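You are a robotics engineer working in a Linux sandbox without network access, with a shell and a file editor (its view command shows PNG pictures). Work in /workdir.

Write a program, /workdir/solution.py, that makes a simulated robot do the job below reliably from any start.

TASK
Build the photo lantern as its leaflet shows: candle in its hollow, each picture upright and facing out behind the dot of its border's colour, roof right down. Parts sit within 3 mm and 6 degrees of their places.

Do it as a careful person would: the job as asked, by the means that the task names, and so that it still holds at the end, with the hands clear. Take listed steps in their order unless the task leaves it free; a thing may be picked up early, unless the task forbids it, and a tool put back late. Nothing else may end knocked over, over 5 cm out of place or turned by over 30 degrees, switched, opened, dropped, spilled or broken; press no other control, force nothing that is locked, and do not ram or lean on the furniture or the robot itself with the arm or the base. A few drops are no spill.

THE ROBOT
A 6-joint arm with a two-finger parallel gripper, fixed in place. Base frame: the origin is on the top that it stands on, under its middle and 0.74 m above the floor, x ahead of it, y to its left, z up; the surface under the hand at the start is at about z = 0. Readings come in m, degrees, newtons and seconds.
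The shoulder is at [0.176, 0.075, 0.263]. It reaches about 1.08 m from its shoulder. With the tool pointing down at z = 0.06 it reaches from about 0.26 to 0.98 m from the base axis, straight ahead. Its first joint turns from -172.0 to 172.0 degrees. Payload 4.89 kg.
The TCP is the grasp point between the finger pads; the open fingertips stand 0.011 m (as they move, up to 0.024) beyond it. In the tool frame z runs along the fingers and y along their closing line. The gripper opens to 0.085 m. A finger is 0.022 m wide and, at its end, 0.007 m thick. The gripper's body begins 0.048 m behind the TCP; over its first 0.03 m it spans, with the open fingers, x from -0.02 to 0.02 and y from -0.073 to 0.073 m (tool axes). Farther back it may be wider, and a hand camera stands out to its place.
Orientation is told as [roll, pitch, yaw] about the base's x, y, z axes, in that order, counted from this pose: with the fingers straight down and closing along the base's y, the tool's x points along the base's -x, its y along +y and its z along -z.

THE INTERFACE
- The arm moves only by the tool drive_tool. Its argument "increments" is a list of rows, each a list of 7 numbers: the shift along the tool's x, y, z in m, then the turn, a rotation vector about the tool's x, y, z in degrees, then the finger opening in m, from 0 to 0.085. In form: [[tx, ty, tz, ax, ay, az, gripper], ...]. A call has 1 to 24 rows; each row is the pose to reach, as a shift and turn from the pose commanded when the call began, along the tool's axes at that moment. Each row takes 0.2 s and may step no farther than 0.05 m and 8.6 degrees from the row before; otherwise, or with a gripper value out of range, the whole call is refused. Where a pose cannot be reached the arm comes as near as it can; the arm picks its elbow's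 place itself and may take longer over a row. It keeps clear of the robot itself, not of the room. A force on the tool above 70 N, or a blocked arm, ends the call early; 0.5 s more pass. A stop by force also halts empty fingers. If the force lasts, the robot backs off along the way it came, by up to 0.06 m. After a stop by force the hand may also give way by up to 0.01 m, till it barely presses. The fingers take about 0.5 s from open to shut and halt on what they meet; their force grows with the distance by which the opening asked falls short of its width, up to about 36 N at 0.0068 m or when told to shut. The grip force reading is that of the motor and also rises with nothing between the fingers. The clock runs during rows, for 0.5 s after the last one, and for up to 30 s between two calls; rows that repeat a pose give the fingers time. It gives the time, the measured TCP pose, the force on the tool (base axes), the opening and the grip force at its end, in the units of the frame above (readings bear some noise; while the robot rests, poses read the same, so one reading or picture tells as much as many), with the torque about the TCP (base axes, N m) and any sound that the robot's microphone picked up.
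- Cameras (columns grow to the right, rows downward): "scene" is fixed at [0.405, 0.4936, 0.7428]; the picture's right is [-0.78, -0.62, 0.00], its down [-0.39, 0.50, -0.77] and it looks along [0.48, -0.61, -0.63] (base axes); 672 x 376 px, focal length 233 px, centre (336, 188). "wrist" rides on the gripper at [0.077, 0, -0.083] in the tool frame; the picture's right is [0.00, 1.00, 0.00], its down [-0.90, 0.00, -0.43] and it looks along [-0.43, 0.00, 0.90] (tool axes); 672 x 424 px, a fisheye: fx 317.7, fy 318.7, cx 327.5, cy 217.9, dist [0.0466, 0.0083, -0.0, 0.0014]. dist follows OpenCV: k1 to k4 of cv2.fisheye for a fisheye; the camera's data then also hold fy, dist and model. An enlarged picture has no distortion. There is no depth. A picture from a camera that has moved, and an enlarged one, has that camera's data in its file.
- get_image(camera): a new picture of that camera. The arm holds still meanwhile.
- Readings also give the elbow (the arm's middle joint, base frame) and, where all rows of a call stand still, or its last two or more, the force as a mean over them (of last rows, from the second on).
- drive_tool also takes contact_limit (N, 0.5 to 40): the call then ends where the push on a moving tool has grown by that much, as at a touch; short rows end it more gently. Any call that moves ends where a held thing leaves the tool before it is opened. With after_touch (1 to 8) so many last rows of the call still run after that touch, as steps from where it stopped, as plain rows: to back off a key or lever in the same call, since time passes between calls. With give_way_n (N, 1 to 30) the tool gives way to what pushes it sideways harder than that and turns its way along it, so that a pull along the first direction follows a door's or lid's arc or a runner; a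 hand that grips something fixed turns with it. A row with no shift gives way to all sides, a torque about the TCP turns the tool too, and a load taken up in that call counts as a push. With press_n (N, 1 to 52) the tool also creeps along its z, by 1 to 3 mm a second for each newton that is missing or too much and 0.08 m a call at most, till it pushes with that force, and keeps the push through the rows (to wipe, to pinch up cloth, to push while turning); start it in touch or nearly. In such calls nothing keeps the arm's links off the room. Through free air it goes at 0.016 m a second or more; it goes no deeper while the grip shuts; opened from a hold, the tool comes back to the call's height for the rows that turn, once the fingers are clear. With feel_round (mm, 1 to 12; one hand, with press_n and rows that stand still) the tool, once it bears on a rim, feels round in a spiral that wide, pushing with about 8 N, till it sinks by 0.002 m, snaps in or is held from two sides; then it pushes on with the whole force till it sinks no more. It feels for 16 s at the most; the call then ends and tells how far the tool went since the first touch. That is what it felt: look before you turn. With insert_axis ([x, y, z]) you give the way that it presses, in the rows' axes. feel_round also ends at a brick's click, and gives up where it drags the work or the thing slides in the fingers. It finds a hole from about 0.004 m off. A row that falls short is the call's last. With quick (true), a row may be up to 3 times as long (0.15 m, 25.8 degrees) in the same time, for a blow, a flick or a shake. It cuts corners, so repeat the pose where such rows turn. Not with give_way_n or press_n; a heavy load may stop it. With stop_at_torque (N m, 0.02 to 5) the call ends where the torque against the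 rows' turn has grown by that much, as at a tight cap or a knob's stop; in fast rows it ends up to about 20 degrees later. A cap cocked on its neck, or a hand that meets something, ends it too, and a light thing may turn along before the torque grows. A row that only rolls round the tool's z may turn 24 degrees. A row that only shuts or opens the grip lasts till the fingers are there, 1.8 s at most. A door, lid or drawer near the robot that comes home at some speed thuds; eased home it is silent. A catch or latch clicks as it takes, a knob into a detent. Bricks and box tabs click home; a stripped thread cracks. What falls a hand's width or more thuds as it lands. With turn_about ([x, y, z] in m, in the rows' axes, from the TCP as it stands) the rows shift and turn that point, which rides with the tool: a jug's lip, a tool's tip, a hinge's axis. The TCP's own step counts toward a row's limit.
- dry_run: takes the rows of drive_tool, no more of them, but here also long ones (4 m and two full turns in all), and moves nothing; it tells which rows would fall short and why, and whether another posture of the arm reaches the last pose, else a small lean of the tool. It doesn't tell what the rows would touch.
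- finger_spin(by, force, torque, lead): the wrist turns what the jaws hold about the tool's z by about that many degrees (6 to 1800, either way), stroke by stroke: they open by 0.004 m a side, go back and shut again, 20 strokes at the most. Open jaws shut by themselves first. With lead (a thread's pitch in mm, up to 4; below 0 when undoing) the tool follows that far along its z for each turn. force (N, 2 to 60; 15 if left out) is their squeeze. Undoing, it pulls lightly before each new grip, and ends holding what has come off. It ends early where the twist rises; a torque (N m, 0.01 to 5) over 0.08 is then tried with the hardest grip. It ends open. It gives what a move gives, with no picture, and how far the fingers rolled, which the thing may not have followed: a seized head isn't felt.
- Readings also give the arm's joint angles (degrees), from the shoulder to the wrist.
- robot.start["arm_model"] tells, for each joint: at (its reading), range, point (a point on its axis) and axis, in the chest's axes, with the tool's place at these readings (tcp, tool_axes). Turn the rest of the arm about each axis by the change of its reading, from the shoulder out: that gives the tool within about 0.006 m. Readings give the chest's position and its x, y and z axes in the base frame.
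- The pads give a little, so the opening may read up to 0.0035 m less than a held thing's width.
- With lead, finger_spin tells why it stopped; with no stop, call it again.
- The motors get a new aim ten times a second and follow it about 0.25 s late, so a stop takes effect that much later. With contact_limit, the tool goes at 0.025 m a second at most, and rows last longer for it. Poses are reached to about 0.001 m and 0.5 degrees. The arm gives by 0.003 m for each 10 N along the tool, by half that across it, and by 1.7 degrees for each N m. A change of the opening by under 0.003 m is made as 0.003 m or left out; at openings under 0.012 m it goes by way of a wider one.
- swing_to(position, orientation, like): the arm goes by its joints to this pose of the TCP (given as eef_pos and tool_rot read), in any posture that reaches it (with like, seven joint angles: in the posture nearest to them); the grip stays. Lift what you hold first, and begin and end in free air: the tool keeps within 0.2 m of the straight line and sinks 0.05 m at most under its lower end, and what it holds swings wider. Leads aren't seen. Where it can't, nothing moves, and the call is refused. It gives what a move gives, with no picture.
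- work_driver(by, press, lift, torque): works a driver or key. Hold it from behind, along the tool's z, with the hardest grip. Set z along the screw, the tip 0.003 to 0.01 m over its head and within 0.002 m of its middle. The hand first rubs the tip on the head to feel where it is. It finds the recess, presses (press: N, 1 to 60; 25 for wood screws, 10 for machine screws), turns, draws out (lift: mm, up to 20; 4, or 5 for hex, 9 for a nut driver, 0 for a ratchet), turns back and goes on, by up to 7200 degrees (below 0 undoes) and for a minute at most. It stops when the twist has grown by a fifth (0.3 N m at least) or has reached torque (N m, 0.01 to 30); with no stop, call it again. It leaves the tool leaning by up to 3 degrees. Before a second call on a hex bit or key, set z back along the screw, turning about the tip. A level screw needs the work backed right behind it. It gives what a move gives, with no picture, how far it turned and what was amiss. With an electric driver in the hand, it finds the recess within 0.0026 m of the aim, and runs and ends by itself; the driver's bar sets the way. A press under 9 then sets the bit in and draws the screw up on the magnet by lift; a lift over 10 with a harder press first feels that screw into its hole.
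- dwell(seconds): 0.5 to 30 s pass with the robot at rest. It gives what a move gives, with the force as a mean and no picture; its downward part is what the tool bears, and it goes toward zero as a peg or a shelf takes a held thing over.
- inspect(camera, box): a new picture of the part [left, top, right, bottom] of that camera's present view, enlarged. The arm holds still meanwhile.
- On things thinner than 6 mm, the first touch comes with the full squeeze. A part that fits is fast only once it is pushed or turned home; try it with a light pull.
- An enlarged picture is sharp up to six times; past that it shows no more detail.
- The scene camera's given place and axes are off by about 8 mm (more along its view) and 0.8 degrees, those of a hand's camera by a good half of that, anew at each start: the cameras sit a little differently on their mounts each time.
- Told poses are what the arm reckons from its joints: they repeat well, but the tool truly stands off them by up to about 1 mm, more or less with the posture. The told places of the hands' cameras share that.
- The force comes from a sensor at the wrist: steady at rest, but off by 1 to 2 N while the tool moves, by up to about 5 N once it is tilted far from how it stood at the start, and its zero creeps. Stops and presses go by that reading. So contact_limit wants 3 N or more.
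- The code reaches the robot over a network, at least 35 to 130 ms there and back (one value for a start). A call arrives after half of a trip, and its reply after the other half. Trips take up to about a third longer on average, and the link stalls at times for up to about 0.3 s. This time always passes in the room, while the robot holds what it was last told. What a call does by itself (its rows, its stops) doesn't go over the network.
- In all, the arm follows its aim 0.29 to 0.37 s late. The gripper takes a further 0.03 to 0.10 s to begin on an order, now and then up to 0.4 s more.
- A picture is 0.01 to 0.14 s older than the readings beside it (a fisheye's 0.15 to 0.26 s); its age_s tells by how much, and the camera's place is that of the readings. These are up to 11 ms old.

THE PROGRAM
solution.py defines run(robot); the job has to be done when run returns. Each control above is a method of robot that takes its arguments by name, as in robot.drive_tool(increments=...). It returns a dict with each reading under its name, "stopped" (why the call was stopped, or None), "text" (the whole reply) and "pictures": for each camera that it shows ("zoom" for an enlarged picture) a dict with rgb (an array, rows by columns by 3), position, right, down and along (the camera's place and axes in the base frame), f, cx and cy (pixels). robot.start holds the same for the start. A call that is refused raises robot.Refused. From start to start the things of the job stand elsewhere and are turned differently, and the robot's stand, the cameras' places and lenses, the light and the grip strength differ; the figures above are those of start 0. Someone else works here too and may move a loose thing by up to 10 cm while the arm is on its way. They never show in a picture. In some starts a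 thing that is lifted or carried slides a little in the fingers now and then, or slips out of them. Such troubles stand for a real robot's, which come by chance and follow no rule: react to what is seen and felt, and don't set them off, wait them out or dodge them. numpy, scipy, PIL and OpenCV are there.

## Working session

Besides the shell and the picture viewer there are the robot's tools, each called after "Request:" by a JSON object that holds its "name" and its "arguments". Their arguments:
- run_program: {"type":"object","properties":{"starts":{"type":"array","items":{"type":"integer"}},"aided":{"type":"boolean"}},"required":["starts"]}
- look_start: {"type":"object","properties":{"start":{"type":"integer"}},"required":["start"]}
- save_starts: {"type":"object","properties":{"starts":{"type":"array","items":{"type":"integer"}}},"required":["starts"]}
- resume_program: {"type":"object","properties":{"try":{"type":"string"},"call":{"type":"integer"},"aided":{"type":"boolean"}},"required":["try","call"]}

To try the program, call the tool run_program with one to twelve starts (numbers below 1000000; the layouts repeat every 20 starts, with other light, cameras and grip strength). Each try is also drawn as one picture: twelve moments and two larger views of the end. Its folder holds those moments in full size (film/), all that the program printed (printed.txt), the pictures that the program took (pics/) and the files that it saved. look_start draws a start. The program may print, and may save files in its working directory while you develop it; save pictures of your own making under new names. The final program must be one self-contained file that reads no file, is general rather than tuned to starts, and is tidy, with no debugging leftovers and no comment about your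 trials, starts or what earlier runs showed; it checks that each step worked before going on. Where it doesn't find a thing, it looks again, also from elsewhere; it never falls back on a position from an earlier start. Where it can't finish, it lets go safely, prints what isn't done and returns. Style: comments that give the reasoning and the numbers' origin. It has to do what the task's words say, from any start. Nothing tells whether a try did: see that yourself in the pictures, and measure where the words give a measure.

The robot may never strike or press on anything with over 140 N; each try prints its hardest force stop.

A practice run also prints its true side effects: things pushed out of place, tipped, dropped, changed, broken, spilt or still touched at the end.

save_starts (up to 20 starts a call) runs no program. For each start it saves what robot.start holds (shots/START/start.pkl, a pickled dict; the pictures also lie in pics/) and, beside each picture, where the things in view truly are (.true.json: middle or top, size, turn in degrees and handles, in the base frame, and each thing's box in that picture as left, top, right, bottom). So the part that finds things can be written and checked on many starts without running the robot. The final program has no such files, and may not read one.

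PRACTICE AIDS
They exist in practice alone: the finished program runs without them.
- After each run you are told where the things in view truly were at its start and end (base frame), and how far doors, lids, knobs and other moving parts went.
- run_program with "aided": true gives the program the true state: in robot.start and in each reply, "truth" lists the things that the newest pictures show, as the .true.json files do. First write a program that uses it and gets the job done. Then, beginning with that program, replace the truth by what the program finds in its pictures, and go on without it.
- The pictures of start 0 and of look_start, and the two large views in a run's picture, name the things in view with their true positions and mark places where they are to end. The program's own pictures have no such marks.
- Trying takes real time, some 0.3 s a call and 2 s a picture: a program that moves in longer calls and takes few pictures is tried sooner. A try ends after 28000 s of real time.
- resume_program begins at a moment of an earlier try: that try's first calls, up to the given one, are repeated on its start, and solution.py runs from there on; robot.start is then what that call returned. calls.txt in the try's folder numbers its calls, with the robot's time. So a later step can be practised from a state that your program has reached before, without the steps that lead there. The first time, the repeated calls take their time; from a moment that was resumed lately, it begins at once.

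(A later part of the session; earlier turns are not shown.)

```bash
cd /workdir; cat src/35_paint.py src/40_arm.py src/50_camera.py
```

```text
# ---------------------------------------------------------------------------------------------
# Finding things by their colours.
# ---------------------------------------------------------------------------------------------

# A colour is told by logarithms that shade and exposure hardly change, each relative to the mat:
# brightness, red/green, blue/green and, as the sum of those two, pinkness. The limits lie halfway
# between the kit's colours and those of the mat and the wood, which has about (0.25, -0.35, -0.1).
ANY = (-9, 9)
PAINTS = {
    "mat": ((-0.8, 0.25), (-0.06, 0.05), (-0.05, 0.07), ANY),
    "white": ((0.1, 9), (-0.02, 0.16), (-0.2, 0.05), ANY),
    "green": (ANY, (-9, -0.12), (-9, -0.25), ANY),
    "blue": (ANY, (-9, 0.05), (0.13, 9), ANY),
    "orange": (ANY, (0.4, 9), (-9, -0.38), ANY),
    "red": (ANY, (0.48, 9), (-0.33, 9), ANY),
    "brown": ((-9, -0.85), (0.15, 0.45), (-0.42, -0.1), ANY),       # a post's shaded sides
    "lit brown": ((-9, -0.35), (0.15, 0.45), (-0.42, -0.1), (0, 9)),
    "wood": (ANY, (0.15, 0.5), (-0.7, -0.28), (-9, 0)),     # its tenons
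    "teal": ((-9, -0.4), (-9, -0.2), (-0.15, 0.15), ANY),
    "yellow": ((-0.7, 9), (0.0, 0.36), (-9, -0.47), ANY),
    "plain": (ANY, (0.03, 0.24), (-0.3, -0.03), ANY),       # a pane's back
    "hole": ((-9, -0.1), (-0.1, 0.3), (-0.35, 0.15), ANY),
}
SOFTNESS = np.array([0.06, 0.025, 0.025, 0.025])        # about the grain in those figures
WHITE_TONE = np.array([0.25, 0.09, -0.08])
SIDE_COLOURS = ["green", "blue", "orange", "red"]   # the leaflet's dots, anticlockwise from +x


def tones(rgb):
    logs = np.log(rgb + 12)         # the 12 calms the grain in the darkest parts
    return np.stack([logs.mean(-1), logs[..., 0] - logs[..., 1], logs[..., 2] - logs[..., 1]], -1)


def likeness(tone, paint):
    """From 0 to 1: how well tones, relative to the mat, suit a paint."""
    low, high = np.array(PAINTS[paint]).T
    tone = np.concatenate([tone, tone[..., 1:2] + tone[..., 2:]], -1)
    inside = np.minimum(tone - low, high - tone) / SOFTNESS
    return (0.5 + 0.5 * np.tanh(inside / 2)).prod(-1).astype(np.float32)


def plane(middle, radius, step, z):
    ticks = np.arange(-radius, radius + step / 2, step)
    x, y = np.meshgrid(middle[0] + ticks, middle[1] + ticks, indexing="ij")
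    return np.stack([x, y, np.full_like(x, z)], -1)


def mat_tone(view, near):
    """The mat is the bluest of the large bright areas round a point on it."""
    points = plane(near, 0.2, 0.005, MAT_Z).reshape(-1, 3)
    points = points[view.shows(points)]
    if len(points) < 100:
        return None
    tone = tones(sample(view.rgb, view.project(points)))
    tone = tone[tone[:, 0] > np.quantile(tone[:, 0], 0.2)]
    blueness = tone[:, 2] - tone[:, 1]
    return np.median(tone[blueness > np.quantile(blueness, 0.7)], 0)


def against_mat(views, near):
    """(view, tones relative to the mat) for those views that show the mat round this point."""
    mats = [mat_tone(view, near) for view in views]
    return [(view, tones(view.rgb) - mat) for view, mat in zip(views, mats) if mat is not None]


def against_white(view):
    """The same where the mat's place isn't known yet; good for small spots on white alone. Each is
    compared with what surrounds it, and doubled, since blur thins out a spot of three pixels."""
    round_it = cv2.morphologyEx(cv2.blur(view.rgb, (2, 2)), cv2.MORPH_CLOSE, np.ones((17, 17)))
    return [(view, (tones(view.rgb) - tones(round_it)) * [1, 2, 2] + WHITE_TONE)]


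def ring(radius, z, count=8):
    a = np.arange(count) * 2 * np.pi / count
    return np.c_[radius * np.cos(a), radius * np.sin(a), np.full(count, z)]


def frame(half, z):
    return np.array([(half * i, half * j, z) for i in (-1, -0.5, 0, 0.5, 1) for j in (-1, -0.5, 0, 0.5, 1)
                     if max(abs(i), abs(j)) == 1])


# Marks say where a part shows which paint: (paint, weight, points in mm). A weight below 0 is for
# places just beside the part, so that a larger patch of the same colour doesn't pass for it.
BASE_MARKS = [(colour, 0.2, [dot]) for colour, dot in zip(SIDE_COLOURS, ring(52.5, 0, 4))] + [
    ("hole", 0.2, [(40 * i, 40 * j, 0) for i, j in CORNERS]),
    ("hole", -0.3, [(a * i, b * j, 0) for i, j in CORNERS for a, b in ((52, 22), (22, 52))])]
CANDLE_MARKS = [("white", 1, ring(13, 16)), ("white", -1, ring(27, 8))]
FLAME = [(0, 0, z) for z in (22, 26, 30)]
FALLEN_CANDLE_MARKS = [("white", 0.5, ring(13, 16)), ("white", -0.4, ring(27, 8)), ("yellow", 0.8, FLAME),
                       ("yellow", -0.8, ring(11, 16))]
ROOF_MARKS = [("teal", 0.7, frame(47, 15)), ("teal", -0.7, frame(63, 8)), ("yellow", 0.3, ring(8, 65))]
POST_MARKS = [("brown", 1, [(0, 0, z) for z in range(10, 100, 16)]),
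              ("brown", -1, np.vstack([ring(18, z, 4) for z in (26, 74)]))]
FALLEN_POST_MARKS = [("lit brown", 1, np.vstack([ring(4, z, 3) for z in range(8, 100, 14)])),
                     ("lit brown", -0.7, np.vstack([ring(12, z, 8) for z in (10, 50, 90)])),
                     ("wood", 0.25, [(0, 0, z) for z in (-9, -3, 103, 109)])]


def pane_marks(colour):
    """For a pane in its stand, which hides the foot."""
    border = [(x, 0, 96) for x in range(-30, 31, 10)] + [(x, 0, z) for x in (-33, 33) for z in (32, 48, 64, 80)]
    beside = [(x, 0, z) for x in (-46, 46) for z in (64, 96)]
    return [(colour, 1, border), (colour, -0.7, beside)]


def fallen_pane_marks(colour):
    def outline(half_x, half_z):
        return [(x * half_x, 0, 49 + y * half_z) for x, y, _ in frame(1, 0)]

    return [(colour, 1, outline(31.5, 45)), (colour, -0.7, outline(41, 54))]


def squareness(view, pose, paint):
    """A pane's foot has its corners cut off by 2 mm. How much more paint the corners of its top
    have than those of its foot: near 1 if this pose is the right way up, near -1 if not."""
    face = 1.5 * np.sign(between(pose, view.pose)[1, 3])
    corners = [[(x, face, z) for x in (-35.5, 35.5)] for z in (97.5, 0.5)]
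    top, foot = sample(paint, view.project(carry(pose, np.array(corners) * MM))).mean(1)
    return top - foot


def slid_pane(view, guess, pads, paint):
    """A held pane is seen edge on, and only two opposite corners tell how it sits in the pads.
    Returns the pose where its colour ends at both, and a merit of 0.5 for each clear end."""
    near = np.sign(between(guess, view.pose)[0, 3])
    out = np.arange(-5.75, 6, 0.5)      # mm along the diagonal, from inside a corner to beyond it
    points = np.vstack([np.c_[end * near * (36 + out), 0 * out, 49 - end * (49 + out)] for end in (1, -1)]) * MM
    moves = np.array([(0, 0, z, 0, a, 0) for z in np.arange(-20, 4, 0.5) for a in np.arange(-5, 5.1, 0.2)])
    poses = nudged(guess, pads, moves)
    seen = sample(paint, view.project(carry_all(poses, points)))
    merit = seen @ np.tile(-np.sign(out), 2) / len(out)
    best = np.argmax(merit - 0.01 * moves[:, 4] ** 2 - 0.0002 * moves[:, 2] ** 2)   # it slides rather than turns
    return poses[best], merit[best]


class Survey:
    """Several views laid over each other on level planes, where only real things coincide."""

    def __init__(self, views, middle, radius, step):
        self.views, self.middle, self.radius, self.step = views, middle, radius, step
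        self.samples = {}

    def layer(self, paint, z):
        """How much each point of the plane at this height looks like the paint, over all views."""
        if z not in self.samples:
            points = plane(self.middle, self.radius, self.step, z)
            self.samples[z] = [(sample(tone.astype(np.float32), view.project(points)),
                                view.shows(points.reshape(-1, 3)).reshape(points.shape[:2]))
                               for view, tone in self.views]
        total = sum(likeness(tone, paint) * seen for tone, seen in self.samples[z])
        return total / np.maximum(sum(seen for _, seen in self.samples[z]), min(len(self.views), 1.5))

    def search(self, marks, rest, headings, count=1, z_step=MM):
        """The best (score, pose) pairs for a part that rests so, turned to any of the headings."""
        groups = [(paint, weight / len(points), carry(rest, np.array(points) * MM)) for paint, weight, points in marks]
        spots = [(paint, weight, p[:2], round(p[2] / z_step) * z_step) for paint, weight, points in groups for p in points]
        pad = int(max(norm(xy) for _, _, xy, _ in spots) / self.step) + 2
        layers = {key: np.pad(self.layer(*key), pad) for key in {(paint, z) for paint, _, _, z in spots}}
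        size = len(plane(self.middle, self.radius, self.step, 0))
        scores = np.zeros((len(headings), size, size), np.float32)
        for score, angle in zip(scores, headings):
            R = turn(z=angle)[:2, :2]
            for paint, weight, xy, z in spots:
                i, j = pad + np.round(R @ xy / self.step).astype(int)
                score += weight * layers[paint, z][i:i + size, j:j + size]
        best, found = scores.max(0), []
        for _ in range(count):
            i, j = np.unravel_index(best.argmax(), best.shape)
            x, y = self.middle[:2] - self.radius + np.array([i, j]) * self.step
            found.append((float(best[i, j]), shift(x, y) @ turn(z=headings[scores[:, i, j].argmax()]) @ rest))
            cv2.circle(best, (int(j), int(i)), int(0.03 / self.step), -1, -1)
        return found

    def mat_pose(self):
        """The largest patch of mat: x runs along it, y toward the side with the leaflet's white."""
        mask = cv2.morphologyEx(np.uint8(self.layer("mat", MAT_Z) > 0.25), cv2.MORPH_OPEN, np.ones((3, 3)))
        labels = cv2.connectedComponents(cv2.dilate(mask, np.ones((7, 7))))[1] * mask
        patch = labels == np.bincount(labels[labels > 0], minlength=2).argmax()
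        if patch.sum() * self.step ** 2 < 0.1:      # square metres, of its 0.26
            raise Trouble("the mat can't be made out")
        points = plane(self.middle, self.radius, self.step, 0)
        middle, size, angle = cv2.minAreaRect(np.float32(points[patch][:, :2]))
        pose = shift(*middle) @ turn(z=angle + 90 * (size[1] > size[0]))
        x, y, _ = np.moveaxis(carry(np.linalg.inv(pose), points), -1, 0)
        beside = (abs(x) < 0.2) & (abs(y) > 0.2) & (abs(y) < 0.3)
        return pose @ turn(z=0 if (self.layer("white", 0.06) * np.sign(y))[beside].sum() > 0 else 180)


def without(view, tone, things):
    """The tones with known things painted over as mat, so that they don't pass for another."""
    tone = tone.astype(np.float32)
    for shape, pose in things:
        hull = cv2.convexHull(np.int32(np.clip(view.project(carry(pose, shape.points)), -9999, 9999)))
        cv2.fillConvexPoly(tone, hull, (0, 0, 0))
        cv2.polylines(tone, [hull], True, (0, 0, 0), int(4 * MM * view.scale(pose[:3, 3])) + 3)
    return view, tone


def home_in(views, marks, guess, middle):
    """Moves a pose in all six freedoms till the marks lie on their paints in every view: scatters
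    poses round the best so far, ever more tightly and on ever sharper pictures."""
    random = np.random.default_rng(0)
    paints = [{paint: likeness(tone, paint) for paint, _, _ in marks} for _, tone in views]
    best = (guess @ shift(z=middle))[None]
    for size in 12, 10, 8, 6, 4, 3, 2, 1.5, 1, 0.7:     # mm and degrees
        poses = best[random.integers(len(best), size=2500)] @ from_steps(random.normal(0, size, (2500, 6)))
        score = 0
        for (view, _), maps in zip(views, paints):
            blur = (1 + 0.4 * size) * MM * view.scale(guess[:3, 3])
            soft = {paint: cv2.GaussianBlur(image, (0, 0), blur) for paint, image in maps.items()}
            for paint, weight, points in marks:
                uv = view.project(carry_all(poses, np.array(points) * MM - [0, 0, middle]))
                score = score + weight * sample(soft[paint], uv).mean(1)
        best = poses[np.argsort(-score)[:25]]
    return best[0] @ shift(z=-middle)

# ---------------------------------------------------------------------------------------------
# The arm.
# ---------------------------------------------------------------------------------------------

TRAVEL_Z = 0.30         # a held post, 111 mm long below the TCP, clears the 146 mm high lantern
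ROW_SHIFT, ROW_TURN = 0.04, 8.0     # within the 0.05 m and 8.6 degrees allowed for a row
INNER_RADIUS = 0.28     # nearer to its own axis the arm meets itself
LATTICE = np.array([1, 1, 1, 0.5, 0.5, 0.5])    # the arm moves in whole mm and half degrees


def yaw_of(tool):
    """The tool's yaw, taken from its closing line, which stays level when the tool leans."""
    return np.degrees(np.arctan2(-tool[0, 1], tool[1, 1]))


def straightened(tool):
    """A hand that leans far is set straight for travelling, lest its wrist swing wide."""
    return tool if lean(tool) > 150 else hand_down(*tool[:3, 3], yaw_of(tool))


def sweep(start, goal, spin, count):
    """Poses from start to goal that turn by `spin` about the vertical and keep off the robot."""
    rest = to_steps(between(turn(z=spin) @ start, goal))[3:]
    inner = min(INNER_RADIUS, norm(start[:2, 3]), norm(goal[:2, 3]))
    poses = []
    for t in np.arange(1, count + 1) / count:
        T = turn(z=spin * t) @ start @ turn(*rest * t)
        T[:3, 3] = (1 - t) * start[:3, 3] + t * goal[:3, 3]
        T[:2, 3] *= max(1, inner / norm(T[:2, 3]))
        poses.append(T)
    return poses


class Arm:
    """Moves are always reckoned from the measured pose, so that stops can't leave an offset."""

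    def __init__(self, robot):
        self.robot, self.reading = robot, robot.start
        self.opening = 0.085

    @property
    def pose(self):
        T = shift(*self.reading["eef_pos"])
        T[:3, :3] = Rotation.from_euler("xyz", self.reading["tool_rot"], degrees=True).as_matrix()
        return T @ DOWN

    @property
    def width(self):
        return self.reading["grip_width"]

    def rows(self, poses):
        rows, last = [], np.zeros(3)
        for T in poses:
            step = to_steps(between(self.pose, T))
            other = step[3:] * (1 - 360 / max(norm(step[3:]), 1e-9))    # the same turn, the long way
            last = min(step[3:], other, key=lambda v: norm(v - last)) if norm(last) > 90 else step[3:]
            rows.append([float(x) for x in (*step[:3] * MM, *last, self.opening)])
        return rows

    def drive(self, poses, **options):
        """Runs through the poses; returns why it was stopped, or None."""
        for first in range(0, len(poses), 20):      # 20 rows turn by less than half a turn
            self.reading = self.robot.drive_tool(increments=self.rows(poses[first:first + 20]), **options)
            if self.reading["stopped"]:
                return self.reading["stopped"]
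        return None

    def fingers(self, opening):
        self.opening = opening
        self.drive([self.pose] * 3)

    def line(self, goal, step=ROW_SHIFT, **options):
        start = self.pose
        way = to_steps(between(start, goal))
        count = int(max(norm(way[:3]) * MM / step, norm(way[3:]) / ROW_TURN)) + 1
        poses = [start @ from_steps(way * k / count) for k in range(1, count + 1)]
        return self.drive(poses + [goal] * ("contact_limit" not in options), **options)

    def go(self, goal, step=ROW_SHIFT):
        """A straight move through free air."""
        self.expect(goal, self.line(goal, step))

    def expect(self, goal, stopped):
        miss = to_steps(between(self.pose, goal))
        if stopped or norm(miss[:3]) > 8 or norm(miss[3:]) > 3:
            raise Trouble(f"the arm didn't get there ({stopped or 'it fell short'})")

    def settle(self, goal, point=(0, 0, 0)):
        """Takes out what is left of the way, so that a point that rides with the tool is true."""
        for _ in range(3):
            left = to_steps(between(self.pose, goal))
            spin = np.round(left[3:] / LATTICE[3:] * 0.85) * LATTICE[3:]
            aim = carry(between(self.pose, goal), point) - carry(turn(*spin), point)
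            step = np.r_[np.round(aim / MM * 0.93), spin]
            if not step.any():
                return
            self.go(self.pose @ from_steps(step))

    def reaches(self, poses):
        return not self.robot.dry_run(increments=self.rows(poses)).get("would fall short")

    def spin_to(self, goal, then=()):
        """The turn about the vertical by which the wrist gets over the goal, down to it and on
        through further poses; the short way round if the last joint allows. None if neither does."""
        high = max(TRAVEL_Z, goal[2, 3])
        start, short = at_height(self.pose, high), wrap(yaw_of(goal) - yaw_of(self.pose))
        start, over = straightened(start), at_height(goal, high)
        for spin in short, short - np.copysign(360, short):
            if self.reaches([start, *sweep(start, straightened(over), spin, 6), over, goal, *then]):
                return spin
        return None

    def rise(self, height=TRAVEL_Z):
        if self.pose[2, 3] < height - 0.01:
            self.go(at_height(self.pose, height))

    def swing(self, goal, spin):
        start = self.pose
        tilt = norm(to_steps(between(turn(z=spin) @ start, goal))[3:])
        count = int(max(norm((goal - start)[:3, 3]) / ROW_SHIFT, (abs(spin) + tilt) / ROW_TURN)) + 1
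        self.expect(goal, self.drive(sweep(start, goal, spin, count) + [goal]))

    def travel(self, goal):
        """Up, across above everything, and down to the goal."""
        spin = self.spin_to(goal)
        if spin is None:
            raise Trouble("a pose is out of reach")
        self.rise()
        over = at_height(goal, max(TRAVEL_Z, goal[2, 3]))
        if lean(self.pose) <= 150:
            self.go(straightened(self.pose))
        self.swing(straightened(over), spin)
        if lean(over) <= 150:
            self.go(over)
        if goal[2, 3] < TRAVEL_Z:
            self.go(goal)


# ---------------------------------------------------------------------------------------------
# The cameras.
# ---------------------------------------------------------------------------------------------

def told_pose(picture):
    u, _, v = np.linalg.svd(np.array([picture["right"], picture["down"], picture["along"]]).T)
    T = shift(*picture["position"])
    T[:3, :3] = u @ v           # the told axes are rounded
    return T


class Cameras:
    def __init__(self, robot, arm):
        self.robot, self.arm = robot, arm
        self.lens = robot.start["pictures"]["wrist"]
        # The wrist camera's place in the tool's axes as told: 25.5 degrees in toward the fingers.
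        self.told_mount = shift(0.077, 0, -0.0835) @ turn(y=-25.5) @ turn(z=90)
        self.mount = self.told_mount

    def wrist_view(self, picture):
        # A picture's axes are told in finer steps than tool_rot, so the tool's turn is read there.
        tool = told_pose(picture) @ np.linalg.inv(self.told_mount)
        tool[:3, 3] = self.arm.pose[:3, 3]
        return View(picture, tool @ self.mount, [(hand_shape(self.arm.width), tool)], tool)

    def wide(self):
        return self.wrist_view(self.robot.get_image(camera="wrist")["pictures"]["wrist"])

    def close_up(self, point, half):
        """An enlarged wrist picture that reaches `half` metres to either side of the point."""
        whole = View(self.lens, self.arm.pose @ self.mount)
        middle = np.clip(whole.project(point), 0, whole.size)
        pixels = max(30, half * whole.scale(point))
        box = np.clip([middle - pixels, middle + pixels], 0, whole.size).ravel()
        return self.wrist_view(self.robot.inspect(camera="wrist", box=[int(b) for b in box])["pictures"]["zoom"])

    def scene(self):
        picture = self.robot.get_image(camera="scene")["pictures"]["scene"]
        return View(picture, told_pose(picture))

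    def learn_mount(self, sightings, base):
        """Finds the camera's true place on the hand from (view, base pose fitted in it) pairs.
        Returns the base's pose, and what is left of the views' disagreement, in mm."""
        def misses(x):
            mount, truth = from_steps(x[:6]) @ self.mount, base @ from_steps(x[6:])
            return np.concatenate([disagreement(view, BASE, seen, view.pose @ between(view.tool @ mount, truth))
                                   for view, seen in sightings])

        best = least_squares(misses, np.zeros(12))
        self.mount = from_steps(best.x[:6]) @ self.mount
        return upright(base @ from_steps(best.x[6:])), np.sqrt(np.mean(best.fun ** 2))
```

```bash
cd /workdir; cat src/60_parts.py; sed -n 1,170p src/70_look.py
```

```text
# ---------------------------------------------------------------------------------------------
# The parts: how each is found, held and put in.
# ---------------------------------------------------------------------------------------------

QUARTERS = (0, 90, 180, 270)

# tool and pads are in the part's axes; pads is where they touch it, with y along their closing
# line. release is how far above its seat the part has to be let go, since the hand is in the way.
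Grasp = namedtuple("Grasp", "tool pads width opening release cost")


class Part:
    holder = None               # the shape of what it stands in at first
    rest = shift(z=MAT_Z)       # how it stands, but for its place and heading
    posts = ()                  # the posts that guide it in
    pitches = (0, 12, -12, 24, -24)     # how the hand may lean between the pads
    # How far it may have moved in the fingers, at most and as a rule (mm and degrees, pads' axes).
    # Flat pads fix all but a slide across or along them and a turn between them.
    held_limits, held_spread = [6, 0, 16, 0, 6, 0], [1.5, 0.5, 2, 0.4, 1.5, 0.5]
    top = None                  # how high it is, if it may be pushed there
    check_from = 0              # where it is checked from, in multiples of its way from the base's middle

    def __init__(self, name, seat):
        self.name = name
        self.seat = seat        # its place, in the base's axes
        self.pose = None        # where it is while loose, as long as that is known
        self.last = None        # where it was when it got lost
        self.home = None        # where it stood at first
        self.built = None       # where it was last seen in the lantern, in the base's axes

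    def grasps(self, pose):
        """(pose, grasp) pairs by which it can be put in its place."""
        pads = [turn(z=spin) @ shift(z=self.grip_height) for spin in self.grip_turns]
        return [(pose, Grasp(T @ DOWN @ turn(y=pitch), T, self.width, self.opening, 0, 0))
                for T, pitch in itertools.product(pads, self.pitches)]

    def landings(self):
        """(rest, headings) for the ways in which it may have come to rest."""
        return [(shift(z=z), self.headings) for z in self.levels]


class Candle(Part):
    shape, marks, fallen_marks, headings = CANDLE, CANDLE_MARKS, FALLEN_CANDLE_MARKS, [0]
    telltale = "yellow", FLAME      # the paint and points that tell it from a like outline: the empty hollow
    middle, size = 0.012, 0.035     # for aiming close-ups: a height on it, and their half width
    width, opening = 0.038, 0.056
    grip_height = 0.030         # leaves the fingertips 8 mm up, clear of the 6 mm deep hollow's rim
    grip_turns = seat_turns = range(0, 360, 30)
    entry = HOLLOW_DEPTH        # how far above its seat it first meets the lantern
    loose_spread = [2, 2, 0.7, 0.1, 0.1, 0]
    levels = MAT_Z, BASE_TOP    # what it may land on


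class Roof(Part):
    shape, marks, fallen_marks, headings = ROOF, ROOF_MARKS, ROOF_MARKS, range(0, 90, 5)
    telltale = "teal", frame(47, 15)
    middle, size = 0.03, 0.075
    width, opening = 0.032, 0.054
    grip_height, top = 0.062, 0.067
    grip_turns = seat_turns = QUARTERS
    entry = TENON
    loose_spread = [2, 2, 0.7, 0.1, 0.1, 1]
    held_limits, held_spread = [4, 0, 16, 0, 8, 10], [1.5, 0.5, 2, 1.5, 2, 3]    # its round knob can spin
    levels = MAT_Z, 0.03, BASE_TOP + POST_BODY + TENON

    def __init__(self, posts):
        super().__init__("roof", shift(z=POST_BODY))
        self.posts = posts


class TallPart(Part):
    """A part that topples when it falls. It is then pinched by its sides with the hand leaning
    about halfway over, and stood up by leaning the hand as far the other way."""

    def pinches(self, heights, pitches, rolls=(0,)):
        """pitch is the tool's angle to the part; depth, how far past its middle the pads reach.
        Without a roll, the camera is on the side of the part's foot."""
        width, opening = self.pinch_width, self.pinch_width + 0.01
        for spin, height, pitch, depth, roll in itertools.product(self.pinch_turns, heights, pitches, self.depths, rolls):
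            pads = turn(z=spin) @ shift(z=height)
            corner = shift(x=0.011 * np.sign(90 - pitch), z=-fingertip(width))      # the pads' lowest
            tool = pads @ shift(x=depth) @ DOWN @ turn(y=-pitch) @ corner @ turn(z=roll)
            cost = (max(self.depths) - depth + 0.2 * abs(height - heights[0])) / MM
            yield Grasp(tool, pads, width, opening, self.release(height), cost)

    def grasps(self, pose):
        found = super().grasps(pose)
        if lean(pose) > 20:
            found += itertools.product(self.either_end(pose), self.pinches(self.pinch_heights, (30, 38, 45, 52)))
        return found

    def carries(self, pose):
        """(pose, grasp) pairs that only serve to lay it down somewhere else."""
        heights = (0.05, 0.037, 0.062, 0.025, 0.074, 0.012, 0.086)
        return list(itertools.product([pose], self.pinches(heights, range(45, 136, 15), (0, 180))))

    def lying(self, x, y, z, heading, tilt=90):
        """Its pose with its middle at this point, tipped over by the tilt."""
        return shift(x, y, z) @ turn(z=heading) @ turn(x=tilt) @ shift(z=-self.length / 2)

    def landings(self):
        def propped(tilt, floor):
            return self.lying(0, 0, floor + self.width / 2 + self.length / 2 * np.cos(np.radians(tilt)), 0, tilt)

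        rests = [propped(90, MAT_Z), propped(90, BASE_TOP)] + [propped(tilt, MAT_Z) for tilt in (76, 56, 32)]
        return [(self.rest, self.headings)] + [(T, range(0, 360, 8)) for T in rests]


class Post(TallPart):
    shape, marks, headings, holder, rest = POST, POST_MARKS, [0], RACK, shift(z=RACK_TOP)
    middle, size = 0.06, 0.045
    width, opening = 0.014, 0.036
    grip_height, top = POST_BODY, POST_BODY + TENON
    grip_turns = seat_turns = QUARTERS
    entry = TENON
    loose_spread = [2, 2, 0.7, 0.5, 0.5, 3]
    length, fallen_marks = POST_BODY, FALLEN_POST_MARKS
    telltale = "lit brown", [(5.5 * i, 5.5 * j, z) for i, j in CORNERS for z in (20, 50, 80)]
    pinch_width, pinch_turns, pinch_heights = 0.014, QUARTERS, (0.08, 0.068, 0.09)
    depths = 0.011, 0.0055, 0.003       # it is 7 mm from its middle to what it lies on

    def either_end(self, pose):
        return [pose, pose @ shift(z=POST_BODY) @ turn(x=180)]

    def release(self, height):
        return 0


class Pane(TallPart):
    shape, headings, holder = PANE, range(0, 180, 5), STAND
    middle, size = 0.06, 0.055
    width, opening = 0.003, 0.028
    grip_height = top = PANE_HEIGHT
    grip_turns, seat_turns = (0, 180), (0,)
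    pitches = (0, 12, -12, -24)     # at +24 the camera would no longer see its lower corner
    entry = POST_BODY + TENON
    check_from = 3              # from in front, since edge on its height wouldn't show
    loose_spread = [2, 1, 0.5, 1.5, 0.1, 1]     # it leans by about 2 degrees in its stand
    length = PANE_HEIGHT
    pinch_width, pinch_turns, pinch_heights = 0.072, (90, 270), (0.078, 0.088, 0.066)
    depths = 0.01, 0.005, 0.002     # at the least, the tips come down on what it lies on

    def __init__(self, colour, posts):
        side = turn(z=90 * SIDE_COLOURS.index(colour) - 90) @ shift(y=PITCH)
        super().__init__(f"{colour} pane", side)
        self.colour, self.marks, self.fallen_marks = colour, pane_marks(colour), fallen_pane_marks(colour)
        self.telltale = colour, [(x, 0, 95) for x in range(-24, 25, 8)]
        self.posts = [post for post in posts if norm((post.seat - side)[:3, 3]) < 1.5 * PITCH]

    def either_end(self, pose):
        return [pose]

    def release(self, height):
        """Pads on its sides reach up to 18 mm below where they hold it, and must stay above the posts."""
        return self.entry + 0.004 - (height - 0.018)


def leaflet():
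    """The parts in the order of the leaflet's steps 2 to 8."""
    posts = [Post(f"post {n + 1}", shift(i * PITCH, j * PITCH)) for n, (i, j) in enumerate(CORNERS)]
    panes = [Pane(colour, posts) for colour in ("blue", "orange", "green", "red")]
    return [Candle("candle", shift(z=-HOLLOW_DEPTH)), *posts, *panes, Roof(posts)]

# ---------------------------------------------------------------------------------------------
# Keeping track of what is where.
# ---------------------------------------------------------------------------------------------

SURVEY_Z = 0.38         # from here one wide picture takes in the whole mat
SEEN = 0.5              # share of a shape's edges that must match; bare mat gives under 0.3
BASE_SPREAD = [2, 2, 0.7, 0.05, 0.05, 1]


def facing(point):
    """The yaw that puts the last joint near the middle of its range at this place."""
    return np.degrees(np.arctan2(point[1], point[0])) - 15


def camera_over(point, z, x=0.0, y=0.0):
    """The hand's pose that has the camera over a point, or so far aside along the tool's axes."""
    return hand_down(*point[:2], z, facing(point)) @ shift(x - 0.077, y)


class Lookout:
    def __init__(self, robot):
        self.arm = Arm(robot)
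        self.cameras = Cameras(robot, self.arm)
        self.parts = leaflet()
        self.base = None        # the base's pose
        self.mat = None         # the mat's pose
        self.mat_tone = None    # its colour in the wrist camera
        self.held = None        # the part in the fingers
        self.grasp = None       # how it was taken
        self.grip = None        # its pose in the tool's axes

    def other_parts(self, but=None):
        poses = [(part, part.pose if part.built is None else self.base @ part.built) for part in self.parts]
        return [(part.shape, pose) for part, pose in poses if pose is not None and part not in (but, self.held)]

    def things(self, but=None):
        """(shape, pose) of all that is known to stand on the mat, the base first."""
        holders = [(part.holder, part.home) for part in self.parts if part.holder and part.home is not None]
        return [(BASE, self.base), (PLATE, shift())] + holders + self.other_parts(but)

    def room(self, tool, opening, but=None):
        """The least gaps between the arm's end in this pose and the things, and the surroundings."""
        hand, wrist = hand_shape(opening, camera=True), wrist_points(tool)
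        points = carry(tool, hand.points)

        def gap(shape, pose):
            return min(shape.distance(pose, points), shape.distance(pose, wrist) - WRIST_RADIUS,
                       hand.distance(tool, carry(pose, shape.points)))

        return (min(gap(shape, pose) for shape, pose in self.things(but) if shape is not PLATE),
                min(gap(shape, self.mat @ pose) for shape, pose in SURROUNDINGS))

    def seat(self, part):
        """The part's place in the room; a pane or the roof is aimed at its posts' tops as they are."""
        if not part.posts:
            return self.base @ part.seat
        meant = np.array([carry(between(part.seat, post.seat), [0, 0, POST_BODY])[:2] for post in part.posts])
        seen = np.array([carry(between(part.seat, post.built), [0, 0, POST_BODY + 0.005])[:2] for post in part.posts])
        off = seen.mean(0) - meant.mean(0)
        twist = np.angle(np.vdot(meant @ [1, 1j], (seen - off) @ [1, 1j]), deg=True)
        return self.base @ part.seat @ shift(*off) @ turn(z=twist)

    def past_held(self, view):
        if self.held:
            view.blockers.append((self.held.shape, view.tool @ self.grip))
        return view

    def wide(self):
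        return self.past_held(self.cameras.wide())

    def close_up(self, point, half):
        return self.past_held(self.cameras.close_up(point, half))

    def paint(self, view, colour):
        return likeness(tones(view.rgb) - self.mat_tone, colour)

    def has_paint(self, part, view, pose):
        """Whether three of its telltale points show its paint; the others may be hidden."""
        colour, points = part.telltale
        paint = sample(cv2.blur(self.paint(view, colour), (5, 5)), view.project(carry(pose, np.array(points) * MM)))
        return np.sort(paint)[-3:].mean() > 0.4

    def visit(self, tool):
        """Goes to a viewpoint if it is in reach and clear of the wall; returns whether it did."""
        clear = self.mat is None or min(self.room(tool, self.arm.opening)) > 0.01
        if not clear or self.arm.spin_to(tool) is None:
            return False
        self.arm.travel(tool)
        return True

    # ----- The base -----

    def find_base(self):
        """Follows the likeliest sighting of the four dots, till a close-up confirms one."""
        def sightings(view):
            survey = Survey(against_white(view), np.zeros(2), 0.9, 0.004)
            found = survey.search(BASE_MARKS, shift(z=BASE_TOP), range(0, 360, 6), 3)
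            return [(score, pose) for score, pose in found if INNER_RADIUS < norm(pose[:2, 3]) < 0.85]

        def confirms(guess):
            self.base = guess
            pose, share = match(self.close_up(guess[:3, 3], 0.09), BASE, [guess],
                                [6, 6, 12, 0, 0, 5], [3, 3, 10, 1, 1, 2], self.things()[1:])
            self.base = at_height(upright(pose), guess[2, 3])
            return share > 0.7

        if self.base is not None:
            self.arm.travel(camera_over(self.base[:3, 3], SURVEY_Z))
            if confirms(self.base):
                return
        leads, tried = [], []
        for _ in range(10):
            leads += sightings(self.cameras.scene()) + sightings(self.wide())
            leads = [lead for lead in leads if all(norm((lead[1] - T)[:2, 3]) > 0.03 for T in tried)]
            score, guess = max(leads, key=lambda lead: lead[0], default=(0, None))
            if score < 0.75:        # the base gives about 0.95, the leaflet's drawings about 0.6
                here = self.arm.pose
                any(self.visit(hand_down(*here[:2, 3], SURVEY_Z, yaw_of(here) + spin)) for spin in (80, 120))
                continue
            self.arm.travel(camera_over(guess[:3, 3], SURVEY_Z))
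            guess = max(sightings(self.wide()), key=lambda lead: lead[0], default=(0, guess))[1]
            if confirms(guess):
                return
            tried.append(guess)
        self.base = None
        raise Trouble("the base is nowhere to be seen")

    def calibrate(self):
        """The wrist camera sits up to 12 mm off its told place and the holes allow about 1 mm,
        so its true place is worked out from views of the base, turned and leaning all ways."""
        sightings, middle = [], self.base[:3, 3]
        for spin, roll, pitch in ((-135, 0, 0), (-90, 15, 15), (-45, -15, 0), (0, 0, -20),
                                  (45, 15, 0), (90, -15, -15), (135, 0, 15)):
            goal = hand_down(*middle[:2], 0.185, facing(middle) + spin) @ turn(roll, pitch)
            spin = self.arm.spin_to(goal)
            if spin is None:
                continue
            if sightings:
                self.arm.swing(goal, spin)
            else:
                self.arm.travel(goal)
            view = self.close_up(middle, 0.085)
            seen, share = match(view, BASE, [self.base], [24, 24, 12, 0, 0, 0], [8, 8, 8, 2, 2, 3])
            seen, share = fit(view, BASE, seen, [8, 8, 8, 2, 2, 3])
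            if share < 0.7:
                raise Trouble("the base isn't where it was")
            sightings.append((view, seen))
        self.base, misfit = self.cameras.learn_mount(sightings, self.base)
        if len(sightings) < 4 or misfit > 0.6:      # mm; agreeing views leave 0.1 to 0.3
            raise Trouble("the views of the base disagree")

    def locate_base(self, view, rough):
        limits, others = [8, 8, 0, 0, 0, 4] if rough else [2, 2, 0, 0, 0, 0], self.things()[1:]
        if rough or len(view.outline(BASE, self.base, others)[0]) > 25:     # a leaning hand may not see it
            pose, share = match(view, BASE, [self.base], limits, BASE_SPREAD, others)
            if share < SEEN:
                raise Trouble("the base isn't where it was")
            self.base = upright(pose)

    def locate_posts(self, view, posts):
        """A post has play in its hole, so its top may stand a millimetre or more aside."""
        for post in posts:
            pose, share = fit(view, POST, self.base @ post.built, [0.2, 0.2, 0.2, 1, 1, 2], self.things(but=post))
            if share > SEEN:
                post.built = between(self.base, pose)

    # ----- Loose parts -----

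    def survey(self):
```

```bash
cd /workdir; sed -n 171,400p src/70_look.py
```

```text
        """Wide views of the mat from four sides, with their tones."""
        middle, views = self.base[:3, 3], []
        spins = (135, 45, -45, -135) if self.arm.reading["joint angles"][-1] < 0 else (-135, -45, 45, 135)
        for spin in spins:
            if self.visit(hand_down(*middle[:2], SURVEY_Z, facing(middle) + spin) @ shift(x=0.1)):
                views.append(self.wide())
        return against_mat(views, middle)

    def find_parts(self):
        """Finds the mat, and the parts as they stand at the start."""
        middle = self.base[:3, 3]
        survey = Survey(self.survey(), middle, 0.55, 0.003)
        self.mat = survey.mat_pose()
        self.mat_tone = np.median([mat_tone(view, middle) for view, _ in survey.views], 0)
        taken = []
        for part in self.parts:
            found = [pose for score, pose in survey.search(part.marks, part.rest, part.headings, 9)
                     if score > 0.33 and BASE.distance(self.base, pose[None, :3, 3]) > 0.01
                     and all(norm((pose - T)[:2, 3]) > 0.025 for T in taken)]
            if found:
                pose = found[0]
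                if isinstance(part, Post):      # a first guess; the close-up tries other headings too
                    pose = pose @ turn(z=heading(self.mat))
                part.home = part.pose = self.face_front(pose, survey.views) if isinstance(part, Pane) else pose
                taken.append(pose)

    @staticmethod
    def face_front(pose, views):
        """A pane's pose, turned round if need be so that its y axis comes out of the picture."""
        points = carry(pose, [(x * MM, 0, z * MM) for x in range(-20, 21, 5) for z in range(30, 81, 5)])
        votes = 0
        for view, tone in views:        # a back is at least 0.7 plain, a picture under 0.2
            side = (view.eye - points[0]) @ pose[:3, 1] / norm(view.eye - points[0])
            plain = likeness(sample(np.float32(tone), view.project(points)), "plain")
            votes += (abs(side) > 0.15) * side * (view.shows(points) * (0.45 - plain)).sum()
        return pose @ turn(z=0 if votes > 0 else 180)

    def lose(self, part, why):
        part.last, part.pose = part.pose, None
        raise Trouble(f"the {part.name} {why}")

    def locate_standing(self, part):
        """Fits a part that the survey has found, in a close-up."""
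        view = self.close_up(carry(part.pose, [0, 0, part.middle]), part.size + 0.015)
        others = self.things(but=part)[1:]
        spins = (0, 15, -15, 30, -30, 45) if isinstance(part, Post) else (0,)
        pose, _ = match(view, part.shape, [part.pose @ turn(z=spin) for spin in spins],
                        [14, 14, 0, 0, 0, 6 * (len(part.headings) > 1)], part.loose_spread, others)
        pose, share = fit(view, part.shape, pose, part.loose_spread, others)
        if share < SEEN:
            self.lose(part, "isn't where it was")
        part.pose = self.face_front(pose, [(view, tones(view.rgb) - self.mat_tone)]) if isinstance(part, Pane) else pose
        if part.holder and norm((pose - part.home)[:2, 3]) < 0.02:
            part.home = at_height(upright(pose), part.rest[2, 3])

    def locate_near(self, part, axes):
        """The last look before the grasp, from so near that the camera's errors hardly count."""
        size = part.size if lean(part.pose) < 20 else 0.075
        view = self.close_up(carry(part.pose, [0, 0, part.middle]), size)
        pose, share = match(view, part.shape, [part.pose], [2, 2, 0, 0, 0, 0], [1, 1, 0.3, 0.3, 0.3, 0.5],
                            self.things(but=part)[1:], axes)
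        if share < 0.4:
            self.lose(part, "isn't where it was")
        part.pose = pose

    def leads(self, part, views):
        """Poses in the arm's reach where the part's colours show, the likeliest first and 5 cm apart."""
        views = [without(view, tone, self.other_parts(but=part)) for view, tone in views]
        survey = Survey(views, self.base[:3, 3], 0.55, 0.004)
        last = (self.base if part.last is None else part.last)[:2, 3]
        found = [(score - 0.3 * norm(pose[:2, 3] - last), pose) for rest, headings in part.landings()
                 for score, pose in survey.search(part.fallen_marks, rest, headings, 3, z_step=0.008)]
        middles = []
        for score, pose in sorted(found, key=lambda lead: -lead[0]):
            middle = carry(pose, [0, 0, part.middle])[:2]
            if 0.24 < norm(middle) < 0.95 and all(norm(middle - other) > 0.05 for other in middles):
                middles.append(middle)
                yield score, pose

    def seek(self, part):
        """Finds a part that has fallen or been moved, however it has come to rest."""
        if not any(self.examine(part, guess) for _, guess in itertools.islice(self.leads(part, self.survey()), 3)):
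            raise Trouble(f"the {part.name} is nowhere to be seen")

    def examine(self, part, guess):
        """Looks at a guess from all round, and settles the part's pose if it is there."""
        middle, views = carry(guess, [0, 0, part.middle]), []
        for x, y in (0, -0.15), (0.14, 0), (0, 0.15), (-0.02, 0):
            if self.visit(camera_over(middle, TRAVEL_Z, x, y)):
                views.append(self.close_up(middle, 0.11))
        pose, share = self.fit_all(part, guess, views)
        if share < SEEN or sum(self.has_paint(part, view, pose) for view in views) < 2:
            return False
        if isinstance(part, Post) and lean(pose) > 20:      # the pads will roll it level
            level = np.cross(pose[:3, 2], [0, 0, 1]) @ pose[:3, :2]
            pose = pose @ turn(z=np.degrees(np.arctan2(level[1], level[0])))
        part.pose = self.right_way_up(part, pose, views) if isinstance(part, Pane) else pose
        return True

    def fit_all(self, part, guess, views):
        """A pose from several close-ups, first by colour and then by edges; and the edges' share."""
        if len(views) < 2:
            return guess, 0.0
        others, spread = self.things(but=part), [2, 2, 2, 2, 2, 2]
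        tinted = [without(view, tones(view.rgb) - self.mat_tone, self.other_parts(but=part)) for view in views]
        pose = home_in(tinted, part.fallen_marks, guess, part.middle)
        if isinstance(part, Post):      # colour doesn't tell how it is rolled, and its ends only roughly
            pose = pose if pose[2, 2] > 0 else part.either_end(pose)[1]
            rolls, slides = [turn(z=a) for a in range(0, 90, 10)], [shift(z=z * MM) for z in range(-10, 11, 2)]
            for moves in rolls, slides:
                fits = [[(view, *fit(view, POST, pose @ move, spread, others)) for view in views] for move in moves]
                pose = triangulate(max(fits, key=lambda row: sum(share for _, _, share in row)), POST)
        for limit in 3, 1:
            fits = [(view, *match(view, part.shape, [pose], [limit] * 3 + [0] * 3, spread, others,
                                  pose @ shift(z=part.middle))) for view in views]
            fits = sorted(fits, key=lambda f: -f[2])[:3]
            pose = triangulate(fits, part.shape)
        return pose, fits[1][2]

    def right_way_up(self, part, pose, views):
        """Settles which end of a pane is its top, and which face its picture."""
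        pose = self.face_front(pose, [(view, tones(view.rgb) - self.mat_tone) for view in views])
        other_way = shift(z=PANE_HEIGHT) @ turn(y=180)
        if abs(pose[2, 2]) > 0.8:       # it stands, as it fell, on its foot
            return pose if pose[2, 2] > 0 else pose @ other_way
        middle = carry(pose, [0, 0, PANE_HEIGHT / 2])
        self.visit(camera_over(middle + 0.2 * np.sign(pose[2, 1]) * pose[:3, 1], 0.24))
        view = self.close_up(middle, 0.068)
        seen, _ = match(view, PANE, [pose], [2, 0, 2, 0, 0, 0], [1, 1, 1, 1, 1, 1], self.things(but=part))
        return pose if squareness(view, seen, self.paint(view, part.colour)) > 0 else pose @ other_way

    # ----- The part in the fingers, and in the lantern -----

    def check_hold(self):
        # The pads give, so the opening reads a little under the part's width.
        if self.held and not max(0.001, self.grasp.width - 0.004) < self.arm.width < self.grasp.width + 0.002:
            part, self.held = self.held, None
            part.pose = self.arm.pose @ self.grip
            self.lose(part, "isn't in the fingers")

    def look_at_held(self):
        self.check_hold()
        part = self.held
        pinched = self.grasp.width > part.width or self.grip[2, 2] > -0.88
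        middle = carry(self.arm.pose @ self.grip, [0, 0, part.middle])
        view = self.cameras.close_up(middle, 0.08 if pinched else part.size + 0.015)
        guess, pads = view.tool @ self.grip, view.tool @ between(self.grasp.tool, self.grasp.pads)
        if isinstance(part, Pane) and not pinched:
            pads = guess @ shift(z=PANE_HEIGHT - 0.01)
            pose, share = slid_pane(view, guess, pads, self.paint(view, part.colour))
            pose, _ = fit(view, PANE, pose, [0.3, 0.3, 1, 0.2, 0.5, 0.3], (), pads, 0.6 * MM)
        else:
            pose, share = match(view, part.shape, [guess], part.held_limits, part.held_spread, self.things(), pads)
        if share < 0.4:
            raise Trouble(f"the {part.name} can't be made out in the fingers")
        self.grip = between(view.tool, pose)

    def measure(self, part):
        """A view that shows the part at or over its place, if any, and how far it is off (mm, degrees)."""
        middle = self.base[:2, 3]
        front = middle + part.check_from * (self.seat(part)[:2, 3] - middle)
        yaw = yaw_of(self.arm.pose)
        for spot, spin in (front, 0), (middle, 90), (middle, -90):
            self.arm.travel(hand_down(*spot, TRAVEL_Z, yaw + spin))
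            view = self.close_up(carry(self.base, [0, 0, part.seat[2, 3] / 2 + part.middle]), 0.095)
            self.locate_base(view, rough=False)
            spread, others = [0.5, 0.5, 0.5, 0.5, 0.5, 1], self.things(but=part)
            pose, share = fit(view, part.shape, self.seat(part), spread, others)
            raised = [shift(z=z) @ self.seat(part) for z in np.arange(0.003, part.entry + 0.002, 0.002)]
            high, high_share = match(view, part.shape, raised, np.zeros(6), spread, others)
            if high_share > share + 0.12:       # long upright edges match at any height
                pose, share = high, high_share
            if share > SEEN and self.has_paint(part, view, pose):
                return view, to_steps(between(self.base @ part.seat, pose))
        return None, None
```

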